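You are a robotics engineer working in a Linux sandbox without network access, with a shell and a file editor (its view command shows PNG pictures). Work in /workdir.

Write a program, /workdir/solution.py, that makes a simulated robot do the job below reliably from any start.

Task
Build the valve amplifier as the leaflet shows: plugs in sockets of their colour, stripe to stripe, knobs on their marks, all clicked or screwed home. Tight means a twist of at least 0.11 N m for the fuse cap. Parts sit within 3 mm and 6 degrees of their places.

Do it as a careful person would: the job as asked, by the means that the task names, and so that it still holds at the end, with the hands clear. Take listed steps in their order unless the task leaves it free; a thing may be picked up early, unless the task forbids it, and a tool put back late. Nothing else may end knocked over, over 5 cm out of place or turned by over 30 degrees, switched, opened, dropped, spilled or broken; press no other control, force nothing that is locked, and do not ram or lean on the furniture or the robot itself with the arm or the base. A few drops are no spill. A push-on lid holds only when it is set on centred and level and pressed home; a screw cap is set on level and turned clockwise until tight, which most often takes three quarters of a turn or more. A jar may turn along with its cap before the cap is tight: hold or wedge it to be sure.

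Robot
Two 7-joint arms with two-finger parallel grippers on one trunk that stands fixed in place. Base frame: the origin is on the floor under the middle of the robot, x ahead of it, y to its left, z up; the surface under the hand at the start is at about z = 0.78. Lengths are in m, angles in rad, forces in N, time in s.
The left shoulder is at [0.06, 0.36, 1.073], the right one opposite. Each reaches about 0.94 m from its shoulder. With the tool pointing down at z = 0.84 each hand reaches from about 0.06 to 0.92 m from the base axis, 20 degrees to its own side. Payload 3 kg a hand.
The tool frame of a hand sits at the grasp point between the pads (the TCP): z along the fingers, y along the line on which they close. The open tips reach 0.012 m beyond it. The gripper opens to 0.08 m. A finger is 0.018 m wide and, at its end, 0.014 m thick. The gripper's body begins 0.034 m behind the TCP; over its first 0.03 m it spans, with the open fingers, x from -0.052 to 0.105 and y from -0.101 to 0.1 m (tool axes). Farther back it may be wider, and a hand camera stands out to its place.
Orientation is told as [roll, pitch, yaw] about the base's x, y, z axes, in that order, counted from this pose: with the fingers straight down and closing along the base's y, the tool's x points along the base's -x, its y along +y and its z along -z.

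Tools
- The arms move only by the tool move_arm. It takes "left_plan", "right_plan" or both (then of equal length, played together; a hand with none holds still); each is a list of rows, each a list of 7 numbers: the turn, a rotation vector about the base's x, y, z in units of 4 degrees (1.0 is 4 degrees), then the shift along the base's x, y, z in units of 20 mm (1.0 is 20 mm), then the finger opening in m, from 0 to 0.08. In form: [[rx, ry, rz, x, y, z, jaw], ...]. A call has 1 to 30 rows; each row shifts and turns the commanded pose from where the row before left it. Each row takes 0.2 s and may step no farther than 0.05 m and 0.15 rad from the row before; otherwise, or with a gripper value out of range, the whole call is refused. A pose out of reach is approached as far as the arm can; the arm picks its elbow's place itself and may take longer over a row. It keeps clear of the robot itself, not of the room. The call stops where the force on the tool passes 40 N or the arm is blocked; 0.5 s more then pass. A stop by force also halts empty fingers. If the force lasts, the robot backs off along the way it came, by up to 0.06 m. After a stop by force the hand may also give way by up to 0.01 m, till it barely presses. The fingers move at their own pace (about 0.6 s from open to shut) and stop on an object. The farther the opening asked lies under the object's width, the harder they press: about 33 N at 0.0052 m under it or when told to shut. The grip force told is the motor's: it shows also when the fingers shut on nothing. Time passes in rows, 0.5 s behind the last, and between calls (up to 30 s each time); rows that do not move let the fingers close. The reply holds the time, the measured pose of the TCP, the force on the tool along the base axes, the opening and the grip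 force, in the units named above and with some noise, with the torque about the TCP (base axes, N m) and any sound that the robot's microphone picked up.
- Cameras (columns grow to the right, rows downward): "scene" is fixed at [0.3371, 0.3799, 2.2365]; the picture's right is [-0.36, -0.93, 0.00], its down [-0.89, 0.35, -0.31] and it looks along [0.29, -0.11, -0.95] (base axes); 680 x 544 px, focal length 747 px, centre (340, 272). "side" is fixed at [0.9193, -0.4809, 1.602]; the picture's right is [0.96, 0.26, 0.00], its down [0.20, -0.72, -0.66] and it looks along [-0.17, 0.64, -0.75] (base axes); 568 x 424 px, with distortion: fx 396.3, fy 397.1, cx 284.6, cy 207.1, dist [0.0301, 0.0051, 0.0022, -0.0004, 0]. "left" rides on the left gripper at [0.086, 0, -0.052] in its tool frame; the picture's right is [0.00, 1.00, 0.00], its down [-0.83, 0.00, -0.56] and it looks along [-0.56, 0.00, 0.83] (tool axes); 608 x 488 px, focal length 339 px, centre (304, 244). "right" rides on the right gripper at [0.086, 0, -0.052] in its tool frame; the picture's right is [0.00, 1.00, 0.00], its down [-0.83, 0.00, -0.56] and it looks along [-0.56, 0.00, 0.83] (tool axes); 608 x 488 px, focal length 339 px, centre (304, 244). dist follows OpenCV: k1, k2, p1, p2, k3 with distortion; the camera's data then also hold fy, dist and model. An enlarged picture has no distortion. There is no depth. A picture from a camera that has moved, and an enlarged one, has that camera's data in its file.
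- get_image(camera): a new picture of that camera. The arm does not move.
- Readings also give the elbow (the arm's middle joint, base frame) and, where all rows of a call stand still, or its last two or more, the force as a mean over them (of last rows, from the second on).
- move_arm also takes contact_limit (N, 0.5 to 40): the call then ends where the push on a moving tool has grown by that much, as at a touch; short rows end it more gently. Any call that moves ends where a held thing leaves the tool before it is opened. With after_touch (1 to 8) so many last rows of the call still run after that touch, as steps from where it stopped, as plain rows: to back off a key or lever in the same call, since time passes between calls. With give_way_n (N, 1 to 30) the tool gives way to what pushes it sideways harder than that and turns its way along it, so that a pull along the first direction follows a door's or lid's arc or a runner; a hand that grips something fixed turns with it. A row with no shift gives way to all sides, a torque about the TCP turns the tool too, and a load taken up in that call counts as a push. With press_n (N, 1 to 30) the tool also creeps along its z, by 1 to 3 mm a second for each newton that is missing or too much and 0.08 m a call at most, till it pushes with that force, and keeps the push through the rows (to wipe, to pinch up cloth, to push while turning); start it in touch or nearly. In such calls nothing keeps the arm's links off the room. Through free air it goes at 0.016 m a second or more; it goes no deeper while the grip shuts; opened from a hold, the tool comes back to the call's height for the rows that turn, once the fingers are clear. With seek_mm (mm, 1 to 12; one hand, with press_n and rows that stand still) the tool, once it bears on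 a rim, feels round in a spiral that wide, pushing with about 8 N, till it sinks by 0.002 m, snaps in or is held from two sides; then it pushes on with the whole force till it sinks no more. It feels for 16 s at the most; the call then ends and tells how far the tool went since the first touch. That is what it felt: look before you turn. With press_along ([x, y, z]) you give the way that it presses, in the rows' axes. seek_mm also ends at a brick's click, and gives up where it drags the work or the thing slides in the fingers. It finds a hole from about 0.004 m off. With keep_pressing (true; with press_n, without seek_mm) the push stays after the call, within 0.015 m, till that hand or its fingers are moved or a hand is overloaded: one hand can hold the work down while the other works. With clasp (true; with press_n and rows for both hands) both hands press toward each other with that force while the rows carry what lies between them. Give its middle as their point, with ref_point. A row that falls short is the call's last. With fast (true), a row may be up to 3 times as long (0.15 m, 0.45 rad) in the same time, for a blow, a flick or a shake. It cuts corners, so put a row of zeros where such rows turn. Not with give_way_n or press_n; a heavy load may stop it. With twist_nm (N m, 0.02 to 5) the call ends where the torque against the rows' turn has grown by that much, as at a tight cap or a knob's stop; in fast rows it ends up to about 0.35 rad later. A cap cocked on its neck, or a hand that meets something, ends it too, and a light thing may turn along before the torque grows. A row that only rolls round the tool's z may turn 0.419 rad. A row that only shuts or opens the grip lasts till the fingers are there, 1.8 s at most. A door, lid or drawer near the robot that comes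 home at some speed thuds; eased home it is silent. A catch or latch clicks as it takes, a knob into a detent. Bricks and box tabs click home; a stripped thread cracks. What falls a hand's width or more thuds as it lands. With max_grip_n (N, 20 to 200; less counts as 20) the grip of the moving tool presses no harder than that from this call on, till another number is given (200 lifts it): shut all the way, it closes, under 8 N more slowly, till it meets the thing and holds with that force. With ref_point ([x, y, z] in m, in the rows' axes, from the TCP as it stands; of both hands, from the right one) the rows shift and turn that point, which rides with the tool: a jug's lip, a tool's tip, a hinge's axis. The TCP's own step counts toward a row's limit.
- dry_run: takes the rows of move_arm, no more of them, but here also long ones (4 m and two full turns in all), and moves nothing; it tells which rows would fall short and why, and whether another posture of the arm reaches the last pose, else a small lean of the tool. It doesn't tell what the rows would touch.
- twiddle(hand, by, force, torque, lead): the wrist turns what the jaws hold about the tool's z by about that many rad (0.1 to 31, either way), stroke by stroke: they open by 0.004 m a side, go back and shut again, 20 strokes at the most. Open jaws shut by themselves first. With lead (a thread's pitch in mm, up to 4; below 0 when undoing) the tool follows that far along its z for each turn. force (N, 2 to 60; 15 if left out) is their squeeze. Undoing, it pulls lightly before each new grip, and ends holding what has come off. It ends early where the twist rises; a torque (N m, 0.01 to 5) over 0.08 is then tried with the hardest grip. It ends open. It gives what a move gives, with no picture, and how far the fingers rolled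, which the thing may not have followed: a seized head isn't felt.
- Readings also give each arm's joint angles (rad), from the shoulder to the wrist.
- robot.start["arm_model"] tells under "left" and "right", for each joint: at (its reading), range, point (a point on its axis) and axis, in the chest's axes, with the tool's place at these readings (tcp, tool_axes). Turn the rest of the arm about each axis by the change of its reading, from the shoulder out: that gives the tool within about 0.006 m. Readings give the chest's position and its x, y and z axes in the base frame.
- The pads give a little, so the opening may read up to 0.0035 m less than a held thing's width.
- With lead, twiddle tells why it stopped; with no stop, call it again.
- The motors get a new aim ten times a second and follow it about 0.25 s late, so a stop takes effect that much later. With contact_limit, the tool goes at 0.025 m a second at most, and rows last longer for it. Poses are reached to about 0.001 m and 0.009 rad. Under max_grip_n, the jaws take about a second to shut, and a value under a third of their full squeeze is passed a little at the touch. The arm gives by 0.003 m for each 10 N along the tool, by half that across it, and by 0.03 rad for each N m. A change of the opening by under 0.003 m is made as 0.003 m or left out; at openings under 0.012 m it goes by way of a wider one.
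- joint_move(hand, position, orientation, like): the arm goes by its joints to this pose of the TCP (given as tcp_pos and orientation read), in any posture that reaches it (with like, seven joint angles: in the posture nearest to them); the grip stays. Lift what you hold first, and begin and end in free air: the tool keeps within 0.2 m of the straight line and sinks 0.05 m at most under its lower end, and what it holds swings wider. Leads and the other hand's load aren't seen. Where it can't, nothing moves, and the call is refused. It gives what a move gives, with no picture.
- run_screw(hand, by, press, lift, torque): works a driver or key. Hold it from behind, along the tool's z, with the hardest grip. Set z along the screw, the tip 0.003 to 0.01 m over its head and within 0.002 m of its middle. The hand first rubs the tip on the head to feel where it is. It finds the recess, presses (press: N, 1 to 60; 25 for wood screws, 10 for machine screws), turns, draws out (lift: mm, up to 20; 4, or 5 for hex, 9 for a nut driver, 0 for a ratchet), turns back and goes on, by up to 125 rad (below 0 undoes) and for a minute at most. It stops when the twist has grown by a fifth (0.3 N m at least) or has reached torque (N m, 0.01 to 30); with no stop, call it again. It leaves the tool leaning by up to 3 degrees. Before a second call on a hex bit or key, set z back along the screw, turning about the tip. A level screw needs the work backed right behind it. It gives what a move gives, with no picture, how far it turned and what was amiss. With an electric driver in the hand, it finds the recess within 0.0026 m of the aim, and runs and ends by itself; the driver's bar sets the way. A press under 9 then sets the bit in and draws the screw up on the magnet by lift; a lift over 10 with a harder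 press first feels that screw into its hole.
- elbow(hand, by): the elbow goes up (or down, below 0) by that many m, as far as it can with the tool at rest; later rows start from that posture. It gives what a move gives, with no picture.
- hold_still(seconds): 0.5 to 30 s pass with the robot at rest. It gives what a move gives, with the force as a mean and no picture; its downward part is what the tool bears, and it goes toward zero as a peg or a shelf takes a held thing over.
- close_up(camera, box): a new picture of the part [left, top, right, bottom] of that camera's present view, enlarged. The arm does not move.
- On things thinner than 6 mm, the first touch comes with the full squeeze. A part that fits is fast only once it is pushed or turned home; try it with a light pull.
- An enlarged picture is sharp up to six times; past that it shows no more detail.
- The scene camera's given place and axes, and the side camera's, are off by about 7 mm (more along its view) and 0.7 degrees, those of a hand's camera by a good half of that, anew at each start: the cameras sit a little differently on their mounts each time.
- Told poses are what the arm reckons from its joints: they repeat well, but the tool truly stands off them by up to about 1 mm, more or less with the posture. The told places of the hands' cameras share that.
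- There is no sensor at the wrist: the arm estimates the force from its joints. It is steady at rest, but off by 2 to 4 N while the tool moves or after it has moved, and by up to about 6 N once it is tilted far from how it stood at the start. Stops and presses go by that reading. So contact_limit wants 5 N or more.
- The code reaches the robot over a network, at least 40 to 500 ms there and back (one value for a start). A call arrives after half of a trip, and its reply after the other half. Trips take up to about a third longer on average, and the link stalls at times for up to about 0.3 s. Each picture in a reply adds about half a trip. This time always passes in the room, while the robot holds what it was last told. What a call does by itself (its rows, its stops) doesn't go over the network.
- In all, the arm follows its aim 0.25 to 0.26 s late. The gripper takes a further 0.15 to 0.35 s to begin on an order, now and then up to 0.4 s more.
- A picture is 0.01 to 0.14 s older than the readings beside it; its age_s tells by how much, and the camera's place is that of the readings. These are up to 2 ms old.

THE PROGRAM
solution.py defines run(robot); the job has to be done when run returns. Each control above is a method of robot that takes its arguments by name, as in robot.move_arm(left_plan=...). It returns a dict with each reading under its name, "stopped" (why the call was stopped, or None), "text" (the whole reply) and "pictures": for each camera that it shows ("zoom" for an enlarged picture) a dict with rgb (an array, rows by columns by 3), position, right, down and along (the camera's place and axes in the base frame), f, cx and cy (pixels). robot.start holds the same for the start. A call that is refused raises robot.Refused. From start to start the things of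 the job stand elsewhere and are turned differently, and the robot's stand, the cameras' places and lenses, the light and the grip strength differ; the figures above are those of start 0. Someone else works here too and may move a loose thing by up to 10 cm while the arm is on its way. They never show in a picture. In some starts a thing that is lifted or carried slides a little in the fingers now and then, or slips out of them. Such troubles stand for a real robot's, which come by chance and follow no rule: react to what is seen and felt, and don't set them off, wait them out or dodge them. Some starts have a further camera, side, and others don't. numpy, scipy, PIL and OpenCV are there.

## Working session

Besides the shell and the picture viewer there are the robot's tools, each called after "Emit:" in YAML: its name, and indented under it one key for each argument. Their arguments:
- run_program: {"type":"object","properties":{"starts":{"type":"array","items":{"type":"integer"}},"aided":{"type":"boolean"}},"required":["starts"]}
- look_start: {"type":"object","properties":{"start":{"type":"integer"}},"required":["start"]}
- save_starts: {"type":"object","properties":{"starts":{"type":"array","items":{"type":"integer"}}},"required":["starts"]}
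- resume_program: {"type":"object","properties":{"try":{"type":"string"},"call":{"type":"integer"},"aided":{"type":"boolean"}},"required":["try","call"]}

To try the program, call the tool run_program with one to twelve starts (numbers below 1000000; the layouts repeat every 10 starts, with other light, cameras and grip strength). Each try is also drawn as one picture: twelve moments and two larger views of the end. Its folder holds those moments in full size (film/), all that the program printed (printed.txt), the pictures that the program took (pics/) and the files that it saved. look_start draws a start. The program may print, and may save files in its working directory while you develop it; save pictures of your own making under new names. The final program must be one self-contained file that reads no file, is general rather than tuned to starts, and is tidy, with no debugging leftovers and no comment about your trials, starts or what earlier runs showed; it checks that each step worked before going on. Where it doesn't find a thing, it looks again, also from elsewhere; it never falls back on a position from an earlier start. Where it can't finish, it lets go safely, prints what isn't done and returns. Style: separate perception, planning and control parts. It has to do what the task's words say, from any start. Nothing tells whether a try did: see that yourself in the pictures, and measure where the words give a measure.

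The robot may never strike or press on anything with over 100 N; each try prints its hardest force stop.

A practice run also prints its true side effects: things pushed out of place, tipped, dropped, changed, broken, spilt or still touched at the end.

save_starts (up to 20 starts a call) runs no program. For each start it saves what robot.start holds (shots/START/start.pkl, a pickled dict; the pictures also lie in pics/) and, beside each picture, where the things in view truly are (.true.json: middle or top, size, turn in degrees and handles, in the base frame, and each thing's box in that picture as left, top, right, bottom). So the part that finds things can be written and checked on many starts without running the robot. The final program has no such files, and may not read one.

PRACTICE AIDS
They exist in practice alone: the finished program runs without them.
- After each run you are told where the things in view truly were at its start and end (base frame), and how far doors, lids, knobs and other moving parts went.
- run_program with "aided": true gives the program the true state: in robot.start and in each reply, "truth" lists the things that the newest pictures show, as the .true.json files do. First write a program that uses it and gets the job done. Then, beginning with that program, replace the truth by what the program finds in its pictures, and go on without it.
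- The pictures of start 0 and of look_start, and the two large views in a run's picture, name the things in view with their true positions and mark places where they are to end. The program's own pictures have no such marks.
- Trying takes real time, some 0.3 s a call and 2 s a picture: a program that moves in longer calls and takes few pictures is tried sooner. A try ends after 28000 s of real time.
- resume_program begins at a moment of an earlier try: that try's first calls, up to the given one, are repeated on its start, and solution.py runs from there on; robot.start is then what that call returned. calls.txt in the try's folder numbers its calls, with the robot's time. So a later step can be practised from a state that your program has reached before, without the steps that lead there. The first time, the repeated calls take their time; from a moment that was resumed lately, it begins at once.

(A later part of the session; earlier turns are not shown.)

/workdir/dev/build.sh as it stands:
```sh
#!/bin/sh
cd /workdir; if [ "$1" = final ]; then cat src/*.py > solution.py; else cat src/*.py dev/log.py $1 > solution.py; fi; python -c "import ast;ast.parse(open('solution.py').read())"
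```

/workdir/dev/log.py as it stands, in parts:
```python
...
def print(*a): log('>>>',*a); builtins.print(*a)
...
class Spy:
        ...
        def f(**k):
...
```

```bash
cd /workdir && cat src/24_fit.py src/26_search.py
```

```text
# ---- Fitting a part's outline to the edges in some views -----------------------------

VIEW_ERROR = 0.5 * MM       # how far one view may be off against the others


@dataclass
class Edges:
    """Points of an outline and, across each, the offsets and strengths of the nearest edges."""
    points: np.ndarray
    normals: np.ndarray
    weights: np.ndarray
    offsets: np.ndarray
    strengths: np.ndarray

    @staticmethod
    def joined(several):
        return Edges(*(np.concatenate(column) for column in zip(*(vars(some).values() for some in several))))


def strongest(points, normals, weights, ticks, response, strength):
    before, at, after = response[:, :-2], response[:, 1:-1], response[:, 2:]
    strengths = (at > before) * (at >= after) * strength[:, 1:-1]
    offsets = ticks[1:-1] + (ticks[1] - ticks[0]) * peak_offset(before, at, after)
    best = np.argsort(-strengths, axis=1)[:, :4]
    return Edges(points, normals, weights, *(np.take_along_axis(a, best, axis=1) for a in (offsets, strengths)))


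def find_edges(view, kind, pose, reach, space):
    """Sharp changes of tone near the part's edges."""
    eye, pixel = view.camera.p, view.pixel_size(pose.p)
    points, tangents = kind.shape.outline(pose.inverse().apply(eye), np.clip(kind.shape.radius / 5, 2 * MM, 4 * MM))
    seen = view.shows(pose.apply(points), space)
    points, tangents = pose.apply(points[seen]), tangents[seen] @ pose.R.T
    rays = unit(points - eye)
    across = np.cross(rays, tangents)
    normals, step = unit(across), max(0.15 * MM, 0.6 * pixel)
    ticks = np.arange(-round(reach / step) - 4, round(reach / step) + 5) * step
    beside = np.linspace(-1, 1, 5)[:, None, None] * max(1 * MM, 1.8 * pixel) * np.cross(normals, rays)
    profiles = view.sample(view.tones, (points + beside)[:, :, None] + ticks[:, None] * normals[:, None]).mean(axis=0)
    contrast = np.linalg.norm(ndimage.gaussian_filter1d(profiles, 1.2, axis=1, order=1), axis=2)
    noise = 0.006 + 0.75 * (np.quantile(contrast, 0.3) if contrast.size else 0)
    strength = np.maximum(contrast - noise, 0) / (contrast + noise)
    return strongest(points, normals, np.linalg.norm(across, axis=1), ticks, contrast, strength)


def looks_of(kind, pose):
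    """A lying shield mirrors the ceiling all along; one that stands shows only its upper rim."""
    if kind is SHIELD and pose.lean > 30 * DEG:
        return [("metal", SHIELD_FOOT if pose.lean > 150 * DEG else kind.shape)]
    return kind.looks


def unhidden(view, kind, pose, solid, points, space):
    """Which points of one of a part's coloured solids the view shows."""
    seen, back = view.shows(points, space), pose.inverse()
    for other in [other for _, other in looks_of(kind, pose)] + [CAN_TOP] * (kind is CAPACITOR):
        if other is not solid:
            seen &= exposed(other, back.apply(points), back.apply(view.camera.p))
    return seen


def silhouette(view, solid, pose):
    """Points round a convex solid as the view shows it, and the directions that lead out of it."""
    corners = pose.apply(solid.hull)
    corners = corners[cv2.convexHull(view.project(corners).astype(np.float32), returnPoints=False)[:, 0]]
    sides = np.roll(corners, -1, axis=0) - corners
    across = np.cross(unit(corners - view.camera.p), sides)
    marks = np.concatenate([[0], np.cumsum(np.linalg.norm(across, axis=1))])
    places = np.interp(inner_ticks(0, marks[-1], 4 * MM), marks, np.arange(len(marks)))
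    side = places.astype(int)
    points = corners[side] + (places - side)[:, None] * sides[side]
    return points, unit(across[side]) * np.sign(dot(across[side], points - corners.mean(axis=0)))[:, None]


def find_borders(view, kind, pose, reach, space):
    """Where the colours of the part's materials end, near their silhouettes."""
    ticks, found = np.arange(-reach - 6 * MM, reach + 6 * MM, 1 * MM), []
    for material, solid in looks_of(kind, pose):
        points, normals = silhouette(view, solid, pose)
        seen = unhidden(view, kind, pose, solid, points, space)
        points, normals = points[seen], normals[seen]
        profiles = view.sample(view.likeness(material), points[:, None] + ticks[:, None] * normals[:, None]) / 255
        drop = np.maximum(-6 * ndimage.gaussian_filter1d(profiles, 2.4, axis=1, order=1), 0)
        found.append(strongest(points, normals, np.ones(len(points)), ticks, drop, drop))
    return Edges.joined(found)


def snap_to_edges(slopes, edges, starts, pull, widths):
    """Moves each start to where the outline lies on the most edges, and returns the best one.

    The unknowns are in units of their expected errors and drawn toward pull; slopes tells how
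    far each one moves each point across the outline. Also returns each point's support.
    """
    slopes, offsets, strengths, x = (a.astype(np.float32) for a in (slopes, edges.offsets, edges.strengths, starts))
    for width in widths:
        kernel = strengths * np.exp(-0.5 * np.minimum(((offsets - (x @ slopes.T)[..., None]) / width) ** 2, 30))
        support, targets = kernel.max(axis=2), offsets[np.arange(len(offsets)), kernel.argmax(axis=2)]
        weighted = slopes.T * (0.5 * support * edges.weights / width ** 2)[:, None]
        x = np.linalg.solve(weighted @ slopes + np.eye(len(pull)), weighted @ targets[..., None] + pull[:, None])
        x = x[..., 0].astype(np.float32)
    best = np.argmax(support @ edges.weights - ((x - pull) ** 2).sum(axis=1))
    return x[best].astype(float), support[best]


def fit_outline(kind, pose, views, spread, space=None):
    """The pose near this one at which the part fits the views best, and the share of its outline found.

    The columns of spread are the expected errors, each a shift and a turn about the part's middle.
    """
    random, count = np.random.default_rng(0), spread.shape[1]
    doubt = max(np.linalg.norm(spread[:3], axis=0).max(), 0.7 * kind.size * np.linalg.norm(spread[3:], axis=0).max())
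    fine = max(0.25 * MM, 0.55 * np.median([view.pixel_size(pose.p) for view in views]))
    stages = [(find_borders, 3 * doubt, 2 * MM, 30), (find_borders, 8 * MM, 1.5 * MM, 8)] if doubt > 4.5 * MM else []
    stages += [(find_edges, np.clip(2.5 * doubt, 3 * MM, 7 * MM), fine, 50), (find_edges, 2.5 * MM, fine, 10),
               (find_edges, 2 * MM, fine, 1)]
    moved, score = np.zeros(count), 0.0
    for find, reach, width, tries in stages:
        found = [find(view, kind, pose, reach, space) for view in views]
        edges, middle = Edges.joined(found), pose.apply(kind.middle)
        if len(edges.points) < 12:
            score = 0.0
            continue
        slopes = np.hstack([edges.normals, np.cross(edges.points - middle, edges.normals)]) @ spread
        slips = block_diag(*[some.normals @ view.camera.R[:, :2] for some, view in zip(found, views)])
        pull = np.concatenate([-moved, np.zeros(slips.shape[1])])
        starts = random.normal(size=(tries, len(pull))) * np.linspace(0, 0.5 * reach / doubt, tries)[:, None]
        widths = np.geomspace(max(reach / 5, 2 * width), width, 5).repeat(2)
        x, support = snap_to_edges(np.hstack([slopes, VIEW_ERROR * slips]), edges, starts, pull, widths.tolist())
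        change = spread @ x[:count]
        pose, moved = pose.turned(change[3:], middle).shifted(change[:3]), moved + x[:count]
        score = support @ edges.weights / (edges.weights.sum() + 5)
    return pose, score


def colour_merit(likenesses, strictness):
    """From pairs of the likeness inside and round a part, one pair for each of its materials."""
    contrasts = [np.maximum(inside * (inside - strictness * around), 0.04 * inside) for inside, around in likenesses]
    return np.prod(contrasts, axis=0) ** (1 / len(contrasts))


@cache
def core_points(solid):
    """Points well inside a solid; a hollow one is too thin to keep off its skin."""
    points = np.random.default_rng(0).uniform(solid.hull.min(axis=0), solid.hull.max(axis=0), (1500, 3))
    return points[solid.holds(points, 0 if solid.hollow else -1.5 * MM)][:80]


def colour_score(kind, pose, views, space=None):
    """From 0 to 1, how well the colours in and round the part's silhouettes suit it.

    Shadows look black and the deck looks like glass, so these count for less round a part.
    """
    likenesses = []
    for material, solid in looks_of(kind, pose):
        inside, around = [], []
        for view in views:
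            points, normals = silhouette(view, solid, pose)
            for values, some in ((inside, pose.apply(core_points(solid))), (around, points + 4 * MM * normals)):
                seen = unhidden(view, kind, pose, solid, some, space)
                values.extend(view.sample(view.likeness(material), some)[seen])
        if len(inside) > 8:
            inside, around = (np.sum(values) / 255 / (len(values) + 5) for values in (inside, around))
            likenesses.append((inside, around * (0.4 if material in ("black", "glass") else 1)))
        elif len(views) > 1:
            return 0.0
    return colour_merit(likenesses, 1.5) if likenesses else 0.0


def spigot_score(pose, views, space):
    """How blue it is where a capacitor's spigot would stick out."""
    points = np.array([(x, y, -6) for x in (-2, 0, 2) for y in (-2, 0, 2)]) * MM
    values = []
    for view in views:
        seen = exposed(CAN, points, pose.inverse().apply(view.camera.p)) & view.shows(pose.apply(points), space)
        values.extend(view.sample(view.likeness("blue"), pose.apply(points))[seen] / 255)
    return np.sum(values) / (len(values) + 3)


def end_for_end(pose, solid):
    return pose @ Pose((solid.bottom + solid.top) * UP, rot_y(np.pi))


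def lookalikes(kind, pose, rough):
    """The pose and others in which the part looks much the same."""
    if kind is COVER:
        return [pose @ Pose(R=rot_z(turn * DEG)) for turn in ((0, 45, 90, 135) if rough else (0, 90))]
    if kind is CAPACITOR and pose.lean > 30 * DEG:
        return [pose, end_for_end(pose, CAN)]
    return [pose]


def tumbles(kind, pose):
    """The ways in which a part about as high as it is wide may rest with its middle at the same place."""
    if kind is COVER:
        faces = [np.eye(3), rot_y(np.pi), *rot_z(np.arange(4) * np.pi / 2) @ rot_y(np.pi / 2)]
        axes = [pose.R @ face @ rot_z(turn) for face in faces for turn in (0, np.pi / 2)]
    else:
        axes = [np.eye(3), rot_y(np.pi), *rot_z(np.arange(8) * np.pi / 4) @ rot_y(np.pi / 2)]
    return [Pose(pose.apply(kind.middle), R) @ Pose(-kind.middle) for R in axes]


def fit_part(kind, pose, views, spread, space=None):
    pose, outline = fit_outline(kind, pose, views, spread, space)
    if kind is CAPACITOR:
        outline *= 0.9 + 0.25 * spigot_score(pose, views, space)
    colour = colour_score(kind, pose, views, space)
    if kind is COVER:       # its flat faces may mirror a light, and nothing else has its shape
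        colour = max(colour, outline - 0.3)
    return Part(kind, pose, np.sqrt(outline * colour))


def fit_likeliest(kind, poses, views, spread, space):
    return max((fit_part(kind, pose, views, spread, space) for pose in poses), key=lambda part: part.score)


def freedom(level, vertical, lean, turn):
    return np.diag([level, level, vertical, lean, lean, turn])


def registered(kind, pose, view, space):
    """The pose, shifted across the line of sight to where this one view has the part."""
    return fit_outline(kind, pose, [view], np.vstack([view.camera.R[:, :2], np.zeros((3, 2))]) * MM, space)[0]


def rim_relief(pose, view, space):
    """How much the tone varies across the rim at a shield's top. Its true top is ridged, its foot is flat."""
    radii, outward = np.arange(16.5, 19.1, 0.125) * MM, heading(np.arange(360) * DEG)
    points = registered(SHIELD, pose, view, space).apply(outward[:, None] * radii[:, None] + SHIELD.shape.top * UP)
    tones = ndimage.uniform_filter1d(view.sample(view.tones[..., 0], points), 9, axis=0, mode="wrap")
    ranges = np.ptp(np.lib.stride_tricks.sliding_window_view(tones, 10, axis=1), axis=2).min(axis=1)
    return np.median([0, *ranges[view.shows(points[:, len(radii) // 2], space)]])


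def face_blueness(pose, view, space):
    """How blue the face at a capacitor's top is. Its true top is bare metal."""
    points = pose.apply(np.concatenate([r * MM * heading(np.arange(20) * 18 * DEG) for r in (3, 7, 11)]) + CAN.top * UP)
    colours = view.sample(cv2.blur(view.rgb, (5, 5)), points[view.shows(points, space)]) / view.white
    return np.median([0.1, *shade(colours)[:, 2]])


def face_depth(pose, view, space):
    """How much darker it is just inside the rim at a cover's top than on that rim. Its true top is closed."""
    pose, outward = registered(COVER, pose, view, space), heading(np.arange(48) * 7.5 * DEG)
    rim = outward / np.max(abs(outward[:, :2]) / (COVER_BOX.high[:2] - 3 * MM), axis=1)[:, None] + COVER_BOX.top * UP
    inside, on = (view.sample(view.tones[..., 0], pose.apply(rim + side * 1.6 * MM * outward)) for side in (-1, 1))
    return np.median([0, *abs(on - inside)[view.shows(pose.apply(rim), space)]])


def ribbing(pose, view, space):
    """How much more ribbed the upper half of a fuse cap looks than the lower one. Its true ribs are at the top."""
    pose = registered(FUSE_CAP, pose, view, space)
    outward = heading(bearing(pose.inverse().apply(view.camera.p)) + np.arange(-55, 56) * DEG)
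    roughness = []
    for middle in (15, 5):
        points = pose.apply(12.5 * MM * outward + np.linspace(middle - 3, middle + 3, 25)[:, None, None] * MM * UP)
        tones = view.sample(view.tones[..., 0], points).mean(axis=0)
        ripples = abs(tones - ndimage.median_filter(tones, 13))[view.shows(points[12], space)]
        roughness.append(np.sum(ripples) / (len(ripples) + 1) + 0.002)
    return np.log(roughness[0] / roughness[1])


def top_likeness(kind, pose, view, space):
    """Toward 2 if what the pose takes for a part's top looks like it, toward -2 if it looks like the foot."""
    if kind is SHIELD:
        return np.clip((rim_relief(pose, view, space) - 0.032) / 0.015, -1, 2)
    if kind is COVER:
        return np.clip((0.17 - face_depth(pose, view, space)) / 0.15, -2, 1)
    if kind is FUSE_CAP:
        return np.clip(1.5 * ribbing(pose, view, space), -2, 2)
    return np.clip((0.1 - face_blueness(pose, view, space)) / 0.25, -2, 2)


def read_mark(kind, pose, view, space=None):
    """How far a stripe or pointer is turned from where the pose has it, and how clearly it shows."""
    pose = registered(kind, pose, view, space)
    turns = np.arange(-180, 180) * DEG
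    z, r = np.linspace(*kind.mark.ends, 9).T[:, :, None]
    whiteness = (cv2.blur(view.rgb, (3, 3)) / view.white).min(axis=2)
    brightness = kind.mark.contrast * np.log(whiteness + 10).astype(np.float32)

    def strip(offset):
        outward = heading(turns + kind.mark.bearing + offset / r)
        points = pose.apply(r[..., None] * outward + z[..., None] * UP)
        seen = view.shows(points[4], space)
        if kind.plug:
            seen &= outward[4] @ unit(pose.inverse().apply(view.camera.p) * [1, 1, 0]) > 0.35
        return np.where(seen, view.sample(brightness, points), np.nan)

    middle = np.mean([strip(offset) for offset in np.linspace(-0.4, 0.4, 5) * kind.mark.width], axis=0)
    beside = np.maximum(*[strip(side * (kind.mark.width / 2 + 1.5 * MM)) for side in (-1, 1)])
    response = np.nan_to_num(np.sort(middle - beside, axis=0)[3])
    peak = np.argmax(response)
    near = np.arange(-12, 13)
    weights = np.maximum(response[(peak + near) % 360] - response[peak] / 2, 0) + 1e-9
    turn = turns[peak] + np.average(near, weights=weights) * DEG
    if kind.mark is POINTER:
        turn += pointer_skew(pose @ Pose(R=rot_z(turn)), view, brightness)
    return turn, response[peak]


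def pointer_skew(pose, view, darkness):
    """The angle of a pointer's edges to the x axis of the pose. It does not depend on where the knob's middle is."""
    step = 0.05 * MM
    along, across = np.arange(4 * MM, 9.6 * MM, 4 * step), np.arange(-2.5 * MM, 2.5 * MM, step)
    points = grid(across, along, POINTER.ends[:1, 0])[:, [1, 0, 2]]
    patch = view.sample(darkness, pose.apply(points)).reshape(len(along), -1)
    slopes = ndimage.gaussian_filter1d(np.exp(-patch), 2.5, axis=1, order=1)
    near, far = np.triu_indices(len(along), len(along) // 2)
    skews = []
    for side in (-1, 1):
        weights = np.maximum(side * slopes - 0.5 * np.max(side * slopes, axis=1, keepdims=True), 1e-9)
        edge = weights @ across / weights.sum(axis=1)
        skews.extend((edge[far] - edge[near]) / (along[far] - along[near]))
    return np.arctan(np.median(skews))


# ---- Searching the bench for parts by their colours ----------------------------------

LATTICE = np.array([2, 2, 4]) * MM


def probes(kind, pose):
    """For each of a part's materials, lattice points that should show it and others round them that should not."""
    reach = np.ceil((kind.size + 10 * MM) / LATTICE).astype(int)
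    cells = grid(*[np.arange(-n, n + 1) for n in reach])
    points = (cells + np.rint(pose.apply(kind.middle) / LATTICE)) * LATTICE
    points = np.random.default_rng(0).permutation(points)
    local = pose.inverse().apply(points)
    for material, solid in looks_of(kind, pose):
        inside = points[solid.holds(local, 0 if solid.hollow else -2 * MM)]
        half = max(3 * MM, pose.axis[2] * (solid.top - solid.bottom) / 2)
        level = abs(points[:, 2] - pose.apply(UP * (solid.bottom + solid.top) / 2)[2]) < half
        around = solid.holds(local[level], 8 * MM) & ~solid.holds(local[level], 3 * MM)
        yield material, inside[:40], points[level][around][:40]


def lying_pose(kind, yaw):
    """A part on its side, with its middle over the origin."""
    return Pose(kind.width / 2 * UP, rot_z(yaw) @ rot_y(np.pi / 2)) @ Pose(-kind.middle)


def resting_poses(kind, on_deck):
    """Ways in which a part may rest with its middle over the origin, which is on the deck or else on the mat."""
    floors = (0.0,) if on_deck else (0.0, -MAT_THICKNESS)
    if kind is RING:
        return [Pose()]
    if kind is COVER:
        return [Pose(z * UP, rot_z(yaw)) for z in floors for yaw in np.arange(0, 180, 10) * DEG]
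    standing = [Pose(z * UP) for z in ((RING_HEIGHT,) if kind.plug else floors)]
    yaws = np.arange(0, 360, 10) if kind.plug else np.arange(0, 180, 15) if kind is SHIELD else []
    return standing + [lying_pose(kind, yaw * DEG).raised(z) for z in floors for yaw in yaws]


@cache
def templates(kind, standing, on_deck):
    poses = [pose for pose in resting_poses(kind, on_deck) if Part(kind, pose).standing == standing]
    return [(pose, list(probes(kind, pose))) for pose in poses]


class ColourField:
    """How well, by all the views together, each lattice point over the bench shows each material."""

    def __init__(self, views, chassis, parts, on_deck):
        self.frame, self.on_deck = chassis.raised(0 if on_deck else MAT.top), on_deck
        self.low, high = np.array([(-0.19, -0.25), (0.18, 0.25)] if on_deck else [(-0.30, -0.76), (0.28, 0.76)])
        self.shape = np.rint((high - self.low) / LATTICE[:2]).astype(int)
        known = [(shape, chassis @ Pose(place)) for shape, place in CHASSIS_SOLIDS
                 if not on_deck or shape is not CHASSIS_BODY]
        known += [(part.kind.shape, part.pose) for part in parts]
        self.views = [(view, 1 - (view.fingers | view.covered(known, 1 * MM))) for view in views]
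        self.coverages, self.images, self.layers = {}, {}, {}

    def _gather(self, images, level):
        total = np.zeros(self.shape, np.float32)
        corner = self.frame.apply([*self.low, level * LATTICE[2]])
        for (view, _), image in zip(self.views, images):
            lens = np.array([[view.focal, 0, view.centre[0]], [0, view.focal, view.centre[1]], [0, 0, 1]])
            plane = np.column_stack([self.frame.R[:, [1, 0]] * LATTICE[0], corner - view.camera.p])
            total += cv2.warpPerspective(image, lens @ view.camera.R.T @ plane, tuple(self.shape[::-1]),
                                         flags=cv2.INTER_LINEAR | cv2.WARP_INVERSE_MAP)
        return total

    def _layer(self, material, level):
        if level not in self.coverages:
            self.coverages[level] = self._gather([255 * free for _, free in self.views], level) + 50
        if (material, level) not in self.layers:
            self.layers[material, level] = self._gather(self.images[material], level) / self.coverages[level]
        return self.layers[material, level]

    def _mean(self, material, points, border):
        total = np.zeros(self.shape - 2 * border, np.float32)
        for i, j, level in np.rint(points / LATTICE).astype(int) + [border, border, 0]:
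            total += self._layer(material, level)[i:i + total.shape[0], j:j + total.shape[1]]
        return total / len(points)

    def candidates(self, kind, standing, count):
        """The poses at which the colours suit this kind of part best."""
        self.images = {material: [view.likeness(material) * free for view, free in self.views]
                       for material, _ in kind.looks}
        self.layers = {}
        border = int((kind.size + 12 * MM) / LATTICE[0]) + 1
        best = np.zeros(self.shape - 2 * border, np.float32)
        which = np.zeros(best.shape, int)
        options = templates(kind, standing, self.on_deck)
        for index, (_, groups) in enumerate(options):
            likenesses = [[self._mean(material, some, border) for some in both] for material, *both in groups]
            score = colour_merit(likenesses, 0.7)
            which[score > best] = index
            best = np.maximum(best, score)
        peaks = np.argwhere((best == ndimage.maximum_filter(best, 13)) & (best > 0.12))
        return [self.frame @ options[which[i, j]][0].shifted([*self.low, 0] + LATTICE * [i + border, j + border, 0])
                for i, j in sorted(peaks, key=lambda peak: -best[tuple(peak)])[:count]]


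def best_views(views, kind, pose, count, space=None):
    """The views that show a part best, from sides that differ."""
    points = pose.apply(kind.shape.hull[::3])
    shares = {view: view.shows(points, space).mean() for view in views}
    directions = {view: unit(view.camera.p - pose.p) for view in views if shares[view] > 0.35}

    def worth(view):
        novelty = min([0.5] + [np.linalg.norm(directions[view] - directions[other]) for other in chosen])
        return shares[view] * (novelty + 0.1) * np.sqrt(directions[view][2]) / (view.pixel_size(pose.p) + 1 * MM)

    chosen = []
    while len(chosen) < min(count, len(directions)):
        chosen.append(max((view for view in directions if view not in chosen), key=worth))
    return chosen


def overlap(a, b):
    """Whether two parts claim the same room."""
    def inside(one, other):
        core = one.kind.middle + np.multiply.outer([0.3, 0.7], one.kind.shape.hull - one.kind.middle).reshape(-1, 3)
        return other.kind.shape.holds((other.pose.inverse() @ one.pose).apply(core)).mean()

    if {a.kind.plug, b.kind.plug} == {True, False} and RING in (a.kind, b.kind):
        return False
    return max(inside(a, b), inside(b, a)) > 0.2


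def find_parts(views, chassis, wanted, earlier, known, space, on_deck):
    """What may be parts of the wanted kinds and numbers besides those known, the likeliest first."""
    colours, found = ColourField(views, chassis, known, on_deck), []
    for part in earlier:
        some = best_views(views, part.kind, part.pose, 4, space)
        if some:
            found.append(fit_part(part.kind, part.pose, some, freedom(2 * MM, 1 * MM, 0.02, 0.04), space))
    for kind, count in wanted.items():
        for standing in (True, False) if count else ():
            for pose in colours.candidates(kind, standing, count + 3):
                flat = looks_of(kind, pose)[0][1].hollow
                vertical, lean = (1.5 * MM, 0.04) if standing else (5 * MM, 0.1)
                spread = freedom(2.5 * MM if flat else 7 * MM, vertical, lean, 0.15)
                some = best_views(views, kind, pose, 4, space)
                options = lookalikes(kind, pose, rough=True)
                if on_deck and not standing and kind in (RECTIFIER, POWER, DRIVER):     # the deck looks like glass
                    options = [pose.turned(turn * DEG * UP, pose.apply(9 * MM * UP)) for turn in range(0, 360, 20)]
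                if len(some) >= 2:
                    found.append(fit_likeliest(kind, options, some, spread, space))
    return sorted(found, key=credit, reverse=True)


def credit(part):
    """A small part also fits into a corner of a large one, and any pale patch is like a lying shield."""
    return part.score * (0.5 if part.kind.size < 18 * MM or part.kind is SHIELD and not part.standing else 1)
```

```bash
cd /workdir && cat src/30_reach.py src/36_sight.py
```

```text
# ======================================================================================
# Planning
# ======================================================================================

STRAINED = 0.03             # a posture of less ease than this is a last resort


@dataclass
class Posture:
    """How an arm stands, elbow up, at one or more tool poses."""
    roll: np.ndarray        # reading of the last joint
    forearm: Pose           # at the wrist, with z along the axis that it bends about and x toward the elbow
    ease: np.ndarray        # 1 where comfortable, below 0 where out of reach


class Reach:
    """A quick model of what one arm can reach, taken from the robot's description of it."""

    def __init__(self, model, chest):
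        points, axes = np.array(model["point"]), np.array(model["axis"])
        tool_axis = unit(np.array(model["tcp"]) - points[6])
        self.shoulder = np.array(chest) + points[0]
        self.upper = np.linalg.norm(points[3] - points[1])
        self.fore = np.linalg.norm(points[4] - points[3])
        self.crank = np.arccos(abs(axes[4] @ unit(points[4] - points[3])))
        self.offset = np.linalg.norm(np.cross(model["tcp"] - points[5], tool_axis))
        self.length = (model["tcp"] - points[5]) @ tool_axis
        self.sense = -np.sign(axes[6] @ tool_axis)
        self.roll_range = model["range"][6]
        self.model, self.chest = model, np.array(chest)

    def tool_at(self, joints):
        """The tool pose at one or more sets of joint angles."""
        tool = Pose(self.model["tcp"], np.transpose(self.model["tool_axes"]))
        for k in reversed(range(7)):
            turn = rotation(np.multiply.outer(joints[..., k] - self.model["at"][k], self.model["axis"][k]))
            tool = Pose(self.model["point"][k] - turn @ self.model["point"][k], turn) @ tool
        return tool.shifted(self.chest)

    def joints_for(self, tool):
        """The joint angles at which the arm holds this pose with its elbow straight up."""
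        def misfit(free):
            reached = self.tool_at(np.insert(free, 2, 0))
            return np.concatenate([4 * (reached.p - tool.p), rotation_vector(reached.R @ tool.R.T)])

        guess = [self.model["axis"][0][2] * bearing(tool.p - self.shoulder), 0.3, 1.8, 0, 1.2, self.posture(tool).roll]
        low, high = np.delete(self.model["range"], 2, axis=0).T
        solution = least_squares(misfit, np.clip(guess, low + 0.01, high - 0.01), bounds=(low, high), xtol=1e-4)
        return np.insert(solution.x, 2, 0)

    def posture(self, tool):
        """A tool that points along the forearm is reached only with strain: the elbow has to give way."""
        flange = tool.p - self.length * tool.axis
        radial = unit((flange - self.shoulder) * [1, 1, 0])
        untwisted = np.cross(tool.axis, np.cross(UP, radial))
        in_plane = np.linalg.norm(untwisted, axis=-1) > 0.98
        forearm, outward = unit(radial - 0.4 * UP), np.zeros_like(flange)
        for _ in range(8):
            previous, across = outward, forearm - dot(forearm, tool.axis)[..., None] * tool.axis
            strain = np.maximum(0.3 - dot(across, untwisted), 0) * in_plane
            outward = unit(0.5 * previous + unit(across + strain[..., None] * untwisted))
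            span = flange - self.offset * outward - self.shoulder
            distance = np.linalg.norm(span, axis=-1)
            cosine = (distance ** 2 + self.fore ** 2 - self.upper ** 2) / (2 * distance * self.fore)
            slope = (np.arcsin(span[..., 2] / distance) - np.arccos(np.clip(cosine, -1, 1)))[..., None]
            radial = unit(span * [1, 1, 0])
            forearm = np.cos(slope - self.crank) * radial + np.sin(slope - self.crank) * UP
        hinge = unit(np.cross(outward, tool.axis))
        slack = self.upper + self.fore - distance
        bend = np.arccos(np.clip(dot(forearm, tool.axis), -1, 1))
        twist = np.arccos(np.clip(dot(hinge, np.cross(UP, radial)), -1, 1))
        low, high = self.roll_range
        middle = (low + high) / 2
        angle = np.arctan2(-dot(outward, tool.R[..., 1]), -dot(outward, tool.R[..., 0]))
        roll = middle + wrap(self.sense * angle - middle)
        ease = np.min([(slack - 3 * MM) / (30 * MM), (distance - 0.27) / 0.05, (2.5 - bend) / 0.4,
                       np.where(strain > 0, STRAINED * (1 - strain), (bend - 0.3) / 0.25),
                       (2.2 - twist) / 0.6, (roll - low - 0.12) / 0.25, (high - roll - 0.12) / 0.25,
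                       (0.05 - np.linalg.norm(outward - previous, axis=-1)) / 0.02, np.ones_like(bend)], axis=0)
        axes = np.stack([-forearm, np.cross(forearm, hinge), hinge], axis=-1)
        return Posture(roll, Pose(self.shoulder + span, axes), ease)

    def between(self, start, goal):
        """Evenly spaced tool poses from start to goal that keep the last joint inside its range."""
        ends = Pose.stack([start, goal])
        tilts, rolls = swing(-UP, ends.axis), self.posture(ends).roll
        turn = np.linalg.norm(tilts[1] - tilts[0]) + abs(rolls[1] - rolls[0])
        count = int(max(np.linalg.norm(goal.p - start.p) / (8 * MM), turn / 0.04)) + 2
        path = Pose(np.linspace(start.p, goal.p, count), rotation(np.linspace(*tilts, count)) @ TOOL_DOWN)
        missing = np.linspace(*rolls, count) - self.posture(path).roll
        return Pose(path.p, path.R @ rot_z(-self.sense * missing))


# ---- Where to look from --------------------------------------------------------------

UNSEEN_HEIGHT = 0.11        # how tall something may be that has not been found yet


def viewpoints(reach, space, target, distances):
    """Reachable, clear tool poses whose camera has the target in view."""
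    yaw, pitch, above, distance = grid(
        np.arange(0, 360, 15) * DEG, np.array([-40, -28, -14, 0, 14, 28]) * DEG, np.array([4, 18]) * DEG, distances).T
    axes = rot_z(yaw) @ rot_y(pitch) @ TOOL_DOWN
    direction = -(axes @ CAMERA_MOUNT.R @ rot_x(above))[..., 2]
    tools = Pose(target + distance[:, None] * direction - axes @ CAMERA_MOUNT.p, axes)
    ease = np.minimum(reach.posture(tools).ease, reach.posture(tools.raised(0.03)).ease)
    tools = tools[(ease > 0.5) & (direction[:, 2] > 0.45)]
    tools = tools[(space.frame @ tools).apply(HAND_POINTS[::9])[..., 0].max(axis=1) < MAT.high[0] - 50 * MM]
    tools = tools[space.lift(tools, hand_points(FULL_OPENING)[::2]) == 0]
    return tools[space.lift(reach.posture(tools).forearm, FOREARM_POINTS) == 0]


def eye_directions(tools, target):
    return unit(tools.apply(CAMERA_MOUNT.p) - target)


def calibration_tour(reach, space, chassis):
    """Tool poses that show the chassis from sides that differ as much as possible."""
    tools, traits = [], []
    for side in (-1, 1):
        target = chassis.apply([0, side * 0.09, 0])
        some = viewpoints(reach, space, target, [0.27])
        tools.append(some[eye_directions(some, target)[:, 2] > 0.62])
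        traits.append(np.column_stack([tools[-1].R[..., 0], 2 * tools[-1].axis, np.full(len(tools[-1]), side / 2)]))
    tools, traits, chosen = Pose.stack(tools), np.concatenate(traits), [0]
    while len(chosen) < 8:
        chosen.append(np.argmax(np.linalg.norm(traits[:, None] - traits[chosen], axis=2).min(axis=1)))
    return sorted(tools[chosen], key=lambda tool: reach.posture(tool).roll)


def survey_tour(reach, space, chassis, slant):
    """Tool poses that show this arm's half of the bench from above, leaning toward the slant."""
    side, tour = np.sign(reach.shoulder[1]), []
    for x, y in [(-12, 4), (14, 4), (14, 18), (12, 33), (12, 48), (2, 62), (-16, 62), (-20, 46), (-12, 34), (-12, 20)]:
        target = chassis.apply([x / 100, side * y / 100, MAT.top])
        tools = viewpoints(reach, space, target, [0.33])
        if len(tools):
            turning = abs(reach.posture(tools).roll - np.mean(reach.roll_range))
            tour.append(tools[np.argmax(eye_directions(tools, target) @ unit(UP + slant) - 0.02 * turning)])
    return tour


class CloseTour:
    """Chooses tool poses for close views of a part, each adding the most to those before it."""

    def __init__(self, reach, space, surroundings, part):
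        self.tools = viewpoints(reach, space, part.middle, [0.16, 0.2, 0.25, 0.31])
        self.eyes, self.directions = self.tools.apply(CAMERA_MOUNT.p), eye_directions(self.tools, part.middle)
        self.posture = reach.posture(self.tools)
        self.worth = (surroundings.in_sight(self.eyes, part.pose.apply(part.kind.shape.hull[::3])).mean(axis=1)
                      - 1.5 * np.linalg.norm(self.eyes - part.middle, axis=1) - 2 * (self.directions[:, 2] - 0.82) ** 2
                      + 0.2 * self.posture.ease - 0.04 * abs(self.posture.roll - np.mean(reach.roll_range)))
        self.novelty = np.full(len(self.tools), 0.9)
        # How squarely each eye sees each side of a standing plug's base, and how squarely that has been seen.
        self.sides = heading(np.arange(24) * 15 * DEG)
        bare = surroundings.in_sight(self.eyes, part.pose.p + PLUG_RADIUS * self.sides + 8 * MM * UP)
        self.sight = unit(self.directions * [1, 1, 0]) @ self.sides.T * bare * (part.kind.plug and part.standing)
        self.seen = np.zeros(len(self.sides))

    def next_pose(self, part, roll):
        """Where to look from next, given what is known of the part by now and how the wrist is turned."""
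        gains = self.novelty + 1.5 * np.mean((self.sight > 0.5) & (self.seen <= 0.5), axis=1)
        if reversible(part):
            gains += 0.7 * squareness(part, self.eyes)
        elif part.mark_seen:
            stripe = np.argmin(self.sides @ part.pose.R[:, 0])
            gains += 4 * np.maximum(self.sight[:, stripe] - self.seen[stripe], 0)
        best = np.argmax(self.worth + gains - 0.08 * abs(self.posture.roll - roll))
        self.worth[best] -= 1
        self.novelty = np.minimum(self.novelty, np.linalg.norm(self.directions - self.directions[best], axis=1))
        self.seen = np.maximum(self.seen, self.sight[best])
        return self.tools[best]
```

```bash
cd /workdir && dev/build.sh final && tail -12 solution.py | cat -A | tail -4 && python - <<'EOF'
s=open('/workdir/src/46_run.py').read().rstrip('\n')+'\n'
open('/workdir/src/46_run.py','w').write(s)
EOF
dev/build.sh final && wc -l solution.py && (python -m pyflakes solution.py || true) && grep -n "open(\|pickle\|truth\|print(" solution.py; rm -rf runs/02[0-7]_*/pics; md5sum solution.py
```

```text
    except Setback as setback:$
        print(f"Setback: {setback}.")$
        undone = LEAFLET$
    print(f"Not done: {', '.join(kind.name for kind in undone)}." if undone else "The amplifier is built.")$
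2611 solution.py
2571:                print(f"Setback: {setback}.")
2609:        print(f"Setback: {setback}.")
2611:    print(f"Not done: {', '.join(kind.name for kind in undone)}." if undone else "The amplifier is built.")
f0c2ffe20ccaa1b77a75f37244c196e5  solution.py
python3.13: No module named pyflakes
```

Emit:
run_program:
  starts: [70,71,75,76,77]

```text
start 70: the program ran to its end; ended at 3012 s after 1364 calls; force stops 0; side effects: none; picture: runs/034_start70/film.png
truly, at the start (base frame, m): transformer cover middle [0.924, -0.095, 0.814], turned 167.0 degrees; transformer cover middle [0.764, -0.13, 0.814], turned -18.0 degrees; transformer cover middle [0.893, 0.197, 0.814], turned -174.0 degrees; valve shield middle [0.768, -0.056, 0.816], turned 98.0 degrees; valve shield middle [0.579, 0.119, 0.816], turned -125.0 degrees; power valve middle [0.562, 0.277, 0.803], turned 46.0 degrees; power valve middle [0.561, 0.332, 0.803], turned -156.0 degrees; power valve middle [0.65, 0.591, 0.803], turned -21.0 degrees; power valve middle [0.808, 0.582, 0.803], turned 170.0 degrees; rectifier valve middle [0.788, 0.465, 0.809], turned 169.0 degrees; driver valve middle [0.716, 0.567, 0.803], turned 174.0 degrees; driver valve middle [0.555, 0.591, 0.803], turned 108.0 degrees; capacitor can middle [0.655, 0.402, 0.804], turned -139.0 degrees; capacitor can middle [0.537, 0.44, 0.803], turned 73.0 degrees; control knob middle [0.658, -0.016, 0.797], turned 75.0 degrees; control knob middle [0.657, -0.112, 0.797], turned -130.0 degrees
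truly, at the end (base frame, m): transformer cover middle [0.807, 0.321, 0.86], turned 90.0 degrees; transformer cover middle [0.807, 0.058, 0.86], turned -90.0 degrees; transformer cover middle [0.805, 0.191, 0.86], turned 90.0 degrees; valve shield middle [0.667, 0.288, 0.862], turned -116.0 degrees; valve shield middle [0.667, 0.093, 0.862], turned 16.0 degrees; power valve middle [0.734, 0.325, 0.887], turned -89.0 degrees; power valve middle [0.735, 0.055, 0.887], turned -89.0 degrees; power valve middle [0.735, 0.262, 0.887], turned -90.0 degrees; power valve middle [0.735, 0.118, 0.887], turned -89.0 degrees; rectifier valve middle [0.735, 0.19, 0.887], turned -91.0 degrees; driver valve middle [0.667, 0.288, 0.871], turned -90.0 degrees; driver valve middle [0.666, 0.092, 0.871], turned -90.0 degrees; capacitor can middle [0.806, 0.126, 0.876], turned -89.0 degrees; capacitor can middle [0.806, 0.254, 0.876], turned -88.0 degrees; control knob middle [0.66, 0.235, 0.844], turned -91.0 degrees; control knob middle [0.66, 0.19, 0.844], turned -90.0 degrees
Setback: the left arm was stopped on its way.
Setback: a driver valve is not where it was.
Setback: the left arm was stopped on its way.
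Setback: the fuse cap has moved.
The amplifier is built.

start 71: the program ran to its end; ended at 2031 s after 912 calls; force stops 0; side effects: none; picture: runs/034_start71/film.png
truly, at the start (base frame, m): transformer cover middle [0.832, -0.11, 0.814], turned -83.0 degrees; transformer cover middle [0.819, -0.263, 0.814], turned -1.0 degrees; transformer cover middle [0.857, 0.382, 0.814], turned 19.0 degrees; valve shield middle [0.732, -0.11, 0.816], turned -90.0 degrees; valve shield middle [0.549, -0.23, 0.816], turned -167.0 degrees; power valve middle [0.591, 0.179, 0.803], turned -20.0 degrees; power valve middle [0.707, 0.678, 0.795], turned -96.0 degrees; power valve middle [0.841, 0.645, 0.795], turned -151.0 degrees; power valve middle [0.582, 0.298, 0.803], turned -19.0 degrees; rectifier valve middle [0.752, 0.385, 0.842], turned -72.0 degrees; driver valve middle [0.809, 0.49, 0.803], turned 34.0 degrees; driver valve middle [0.572, 0.472, 0.803], turned -78.0 degrees; capacitor can middle [0.726, 0.349, 0.803], turned 68.0 degrees; capacitor can middle [0.531, 0.532, 0.803], turned 129.0 degrees; control knob middle [0.661, -0.114, 0.797], turned 54.0 degrees; control knob middle [0.771, -0.065, 0.797], turned -5.0 degrees
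truly, at the end (base frame, m): transformer cover middle [0.807, 0.14, 0.86], turned 90.0 degrees; transformer cover middle [0.807, 0.008, 0.86], turned -90.0 degrees; transformer cover middle [0.806, 0.272, 0.86], turned -90.0 degrees; valve shield middle [0.665, 0.238, 0.862], turned -141.0 degrees; valve shield middle [0.667, 0.042, 0.862], turned -77.0 degrees; power valve middle [0.735, 0.212, 0.887], turned -90.0 degrees; power valve middle [0.735, 0.275, 0.887], turned -90.0 degrees; power valve middle [0.735, 0.005, 0.887], turned -89.0 degrees; power valve middle [0.735, 0.068, 0.887], turned -89.0 degrees; rectifier valve middle [0.735, 0.14, 0.887], turned -89.0 degrees; driver valve middle [0.666, 0.238, 0.871], turned -91.0 degrees; driver valve middle [0.667, 0.042, 0.871], turned -90.0 degrees; capacitor can middle [0.806, 0.076, 0.876], turned -90.0 degrees; capacitor can middle [0.806, 0.204, 0.876], turned -91.0 degrees; control knob middle [0.66, 0.095, 0.844], turned -89.0 degrees; control knob middle [0.66, 0.14, 0.844], turned -90.0 degrees
The amplifier is built.

start 75: the program ran to its end; ended at 2011 s after 906 calls; force stops 0; side effects: none; picture: runs/034_start75/film.png
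truly, at the start (base frame, m): transformer cover middle [0.9, -0.272, 0.814], turned -80.0 degrees; transformer cover middle [0.573, -0.129, 0.814], turned -2.0 degrees; transformer cover middle [0.9, 0.09, 0.814], turned 68.0 degrees; valve shield middle [0.732, -0.26, 0.816], turned -90.0 degrees; valve shield middle [0.856, -0.435, 0.816], turned 100.0 degrees; power valve middle [0.542, 0.266, 0.803], turned 7.0 degrees; power valve middle [0.873, 0.302, 0.803], turned -13.0 degrees; power valve middle [0.625, 0.336, 0.803], turned 81.0 degrees; power valve middle [0.63, 0.404, 0.803], turned 14.0 degrees; rectifier valve middle [0.752, 0.235, 0.842], turned -72.0 degrees; driver valve middle [0.575, 0.109, 0.803], turned 91.0 degrees; driver valve middle [0.72, 0.436, 0.802], turned 141.0 degrees; capacitor can middle [0.62, 0.206, 0.804], turned -69.0 degrees; capacitor can middle [0.825, 0.396, 0.804], turned 167.0 degrees; control knob middle [0.783, -0.284, 0.797], turned 34.0 degrees; control knob middle [0.657, -0.312, 0.797], turned -130.0 degrees
truly, at the end (base frame, m): transformer cover middle [0.807, -0.01, 0.86], turned -90.0 degrees; transformer cover middle [0.807, -0.141, 0.86], turned -90.0 degrees; transformer cover middle [0.807, 0.121, 0.86], turned 90.0 degrees; valve shield middle [0.667, -0.107, 0.862], turned -141.0 degrees; valve shield middle [0.667, 0.089, 0.862], turned 129.0 degrees; power valve middle [0.735, 0.062, 0.887], turned -90.0 degrees; power valve middle [0.735, 0.125, 0.887], turned -91.0 degrees; power valve middle [0.735, -0.145, 0.887], turned -90.0 degrees; power valve middle [0.735, -0.082, 0.887], turned -89.0 degrees; rectifier valve middle [0.735, -0.01, 0.887], turned -91.0 degrees; driver valve middle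 [0.667, -0.108, 0.871], turned -90.0 degrees; driver valve middle [0.667, 0.088, 0.872], turned -91.0 degrees; capacitor can middle [0.806, -0.074, 0.876], turned -89.0 degrees; capacitor can middle [0.806, 0.054, 0.876], turned -90.0 degrees; control knob middle [0.66, -0.055, 0.844], turned -89.0 degrees; control knob middle [0.66, 0.035, 0.844], turned -91.0 degrees
The amplifier is built.

start 76: the program ran to its end; ended at 1855 s after 961 calls; force stops 0; side effects: none; picture: runs/034_start76/film.png
truly, at the start (base frame, m): transformer cover middle [0.807, -0.159, 0.814], turned -24.0 degrees; transformer cover middle [0.592, -0.229, 0.814], turned -8.0 degrees; transformer cover middle [0.833, 0.352, 0.814], turned 122.0 degrees; valve shield middle [0.728, -0.191, 0.816], turned 96.0 degrees; valve shield middle [0.819, -0.27, 0.816], turned 151.0 degrees; power valve middle [0.525, 0.635, 0.795], turned -62.0 degrees; power valve middle [0.58, 0.081, 0.803], turned -23.0 degrees; power valve middle [0.795, 0.525, 0.803], turned -62.0 degrees; power valve middle [0.822, 0.467, 0.803], turned 106.0 degrees; rectifier valve middle [0.682, 0.295, 0.807], turned 87.0 degrees; driver valve middle [0.545, 0.383, 0.803], turned 137.0 degrees; driver valve middle [0.684, 0.51, 0.803], turned 49.0 degrees; capacitor can middle [0.635, 0.392, 0.804], turned 174.0 degrees; capacitor can middle [0.551, 0.315, 0.803], turned -103.0 degrees; control knob middle [0.657, -0.15, 0.797], turned -60.0 degrees; control knob middle [0.657, -0.212, 0.797], turned -130.0 degrees
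truly, at the end (base frame, m): transformer cover middle [0.807, -0.042, 0.86], turned -90.0 degrees; transformer cover middle [0.807, 0.089, 0.86], turned 90.0 degrees; transformer cover middle [0.807, 0.221, 0.86], turned -90.0 degrees; valve shield middle [0.666, 0.189, 0.862], turned -64.0 degrees; valve shield middle [0.667, -0.007, 0.862], turned -29.0 degrees; power valve middle [0.735, -0.045, 0.887], turned -88.0 degrees; power valve middle [0.735, 0.225, 0.887], turned -90.0 degrees; power valve middle [0.735, 0.018, 0.887], turned -91.0 degrees; power valve middle [0.735, 0.162, 0.887], turned -90.0 degrees; rectifier valve middle [0.735, 0.09, 0.887], turned -91.0 degrees; driver valve middle [0.667, 0.188, 0.871], turned -91.0 degrees; driver valve middle [0.667, -0.008, 0.871], turned -90.0 degrees; capacitor can middle [0.806, 0.154, 0.876], turned -89.0 degrees; capacitor can middle [0.806, 0.026, 0.876], turned -89.0 degrees; control knob middle [0.66, 0.09, 0.844], turned -90.0 degrees; control knob middle [0.66, 0.135, 0.844], turned -90.0 degrees
The amplifier is built.

start 77: the program ran to its end; ended at 2322 s after 1011 calls; force stops 0; side effects: none; picture: runs/034_start77/film.png
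truly, at the start (base frame, m): transformer cover middle [0.928, -0.22, 0.814], turned -171.0 degrees; transformer cover middle [0.8, -0.27, 0.814], turned -85.0 degrees; transformer cover middle [0.951, 0.213, 0.814], turned -14.0 degrees; valve shield middle [0.82, -0.196, 0.816], turned 59.0 degrees; valve shield middle [0.599, -0.356, 0.816], turned -91.0 degrees; power valve middle [0.8, 0.391, 0.803], turned -114.0 degrees; power valve middle [0.641, 0.002, 0.803], turned -22.0 degrees; power valve middle [0.637, 0.485, 0.803], turned 176.0 degrees; power valve middle [0.645, 0.401, 0.814], turned 60.0 degrees; rectifier valve middle [0.802, 0.285, 0.842], turned -72.0 degrees; driver valve middle [0.758, 0.573, 0.795], turned 47.0 degrees; driver valve middle [0.631, 0.214, 0.803], turned -97.0 degrees; capacitor can middle [0.769, 0.301, 0.803], turned 0.0 degrees; capacitor can middle [0.589, 0.376, 0.803], turned -15.0 degrees; control knob middle [0.715, -0.176, 0.797], turned -171.0 degrees; control knob middle [0.707, -0.262, 0.797], turned -130.0 degrees
truly, at the end (base frame, m): transformer cover middle [0.856, 0.171, 0.86], turned 90.0 degrees; transformer cover middle [0.857, -0.093, 0.86], turned -90.0 degrees; transformer cover middle [0.856, 0.039, 0.86], turned 90.0 degrees; valve shield middle [0.717, 0.138, 0.862], turned 39.0 degrees; valve shield middle [0.717, -0.058, 0.862], turned 90.0 degrees; power valve middle [0.784, -0.095, 0.887], turned -90.0 degrees; power valve middle [0.784, 0.112, 0.887], turned -89.0 degrees; power valve middle [0.784, 0.175, 0.887], turned -91.0 degrees; power valve middle [0.784, -0.032, 0.887], turned -89.0 degrees; rectifier valve middle [0.784, 0.04, 0.887], turned -91.0 degrees; driver valve middle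 [0.717, -0.058, 0.871], turned -89.0 degrees; driver valve middle [0.716, 0.138, 0.871], turned -90.0 degrees; capacitor can middle [0.856, 0.104, 0.876], turned -90.0 degrees; capacitor can middle [0.856, -0.024, 0.876], turned -90.0 degrees; control knob middle [0.71, -0.005, 0.844], turned -89.0 degrees; control knob middle [0.71, 0.04, 0.844], turned -90.0 degrees
Setback: the power valve could not be reached.
The amplifier is built.
```

```bash
cd /workdir/runs && tail -12 034_start70/calls.txt | cut -c1-260; ls 034_start70/pics | wc -l; ls 034_start70/pics | tail -8; ls 034_start70/film; python -c "
import cv2,glob
print(cv2.imread(sorted(glob.glob('034_start70/film/*'))[-1]).shape)"
```

```text
1353 2969.3 s twiddle
1354 2970.4 s move_arm
1355 2976.1 s twiddle
1356 2977.2 s move_arm
1357 2990.2 s twiddle
1358 2991.1 s move_arm
1359 3003.8 s twiddle
1360 3004.7 s move_arm
1361 3005.8 s move_arm
1362 3008.6 s move_arm
1363 3008.9 s close_up
1364 3011.7 s joint_move
740
982_zoom.json
982_zoom.png
984_zoom.json
984_zoom.png
989_zoom.json
989_zoom.png
997_zoom.json
997_zoom.png
00_0s.png
01_76s.png
02_125s.png
03_299s.png
04_464s.png
05_794s.png
06_983s.png
07_1345s.png
08_1657s.png
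09_2263s.png
10_2645s.png
11_3012s.png
(400, 640, 3)
```

```bash
cd /workdir/dev && cat > endview.py <<'EOF'
import sys,glob,re,cv2,json,numpy as np
rows=[]
for d in sorted(glob.glob('/workdir/runs/%s_start*'%sys.argv[1])):
    num=lambda f:int(re.findall(r'(\d+)_\w+\.png',f)[0])
    P=sorted(glob.glob(d+'/pics/*.png'),key=num)
    Z=[f for f in P if 'zoom' in f]
    st=int(d.split('start')[-1]); L=st%10
    cx=.784 if L==7 else .734; cy={0:.19,1:.14,2:.14,8:.14,3:.04,4:-.01,5:-.01,6:.09,7:.04,9:.29}[L]
    def proj(f,p):
        j=json.load(open(f[:-3]+'json')); j=j.get('camera',j) if isinstance(j.get('camera'),dict) else j
        q=np.array(p)-j['position']; z=q@j['along']
        return np.array([q@j['right'],q@j['down']])/z*j['f'],z,j['f']
    ims=[]
    for x,y,z in [(-74,-45,10),(-74,0,10),(-74,45,10),(-82,-151,10),(-82,151,14)]:
        p=[cx+x/1000,cy+y/1000,.834+z/1000]
        c=[f for f in Z if np.linalg.norm((r:=proj(f,p))[0])*r[1]/r[2]<.012]
        im=cv2.resize(cv2.imread(c[-1]),(300,240),interpolation=cv2.INTER_AREA) if c else np.zeros((240,300,3),np.uint8)
        im=(255*(im/255.)**.65).astype(np.uint8); cv2.putText(im,'%d #%d'%(st,num(c[-1]) if c else 0),(3,14),0,.5,(0,255,255),1); ims.append(im)
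    rows.append(np.hstack(ims))
    T=[l.split() for l in open(d+'/calls.txt')]
    tw=[(float(T[i][1])-float(T[i-1][1])) for i in range(1,len(T)) if T[i][-1]=='twiddle']
    print(st,len(tw),np.round(tw[-4:],1))
cv2.imwrite('/tmp/m.png',np.vstack(rows))
EOF
cat ../runs/034_start70/pics/997_zoom.json | head -c 600; python endview.py 034
```

```text
{"position": [0.5792, 0.1083, 0.9943], "right": [0.1683, 0.9858, -0.0007], "down": [0.8156, -0.1389, 0.5617], "along": [0.5536, -0.0952, -0.8273], "f": 824.6, "cx": 328.3, "cy": 275.6, "age_s": 0.043}70 91 [ 5.6  5.7 13.  12.7]
71 55 [ 5.9  5.6 12.5 12.5]
75 61 [ 5.9  6.2 13.7 13. ]
76 35 [ 6.1  6.1 12.5 12.1]
77 55 [ 5.7  6.  12.7 12.9]
```

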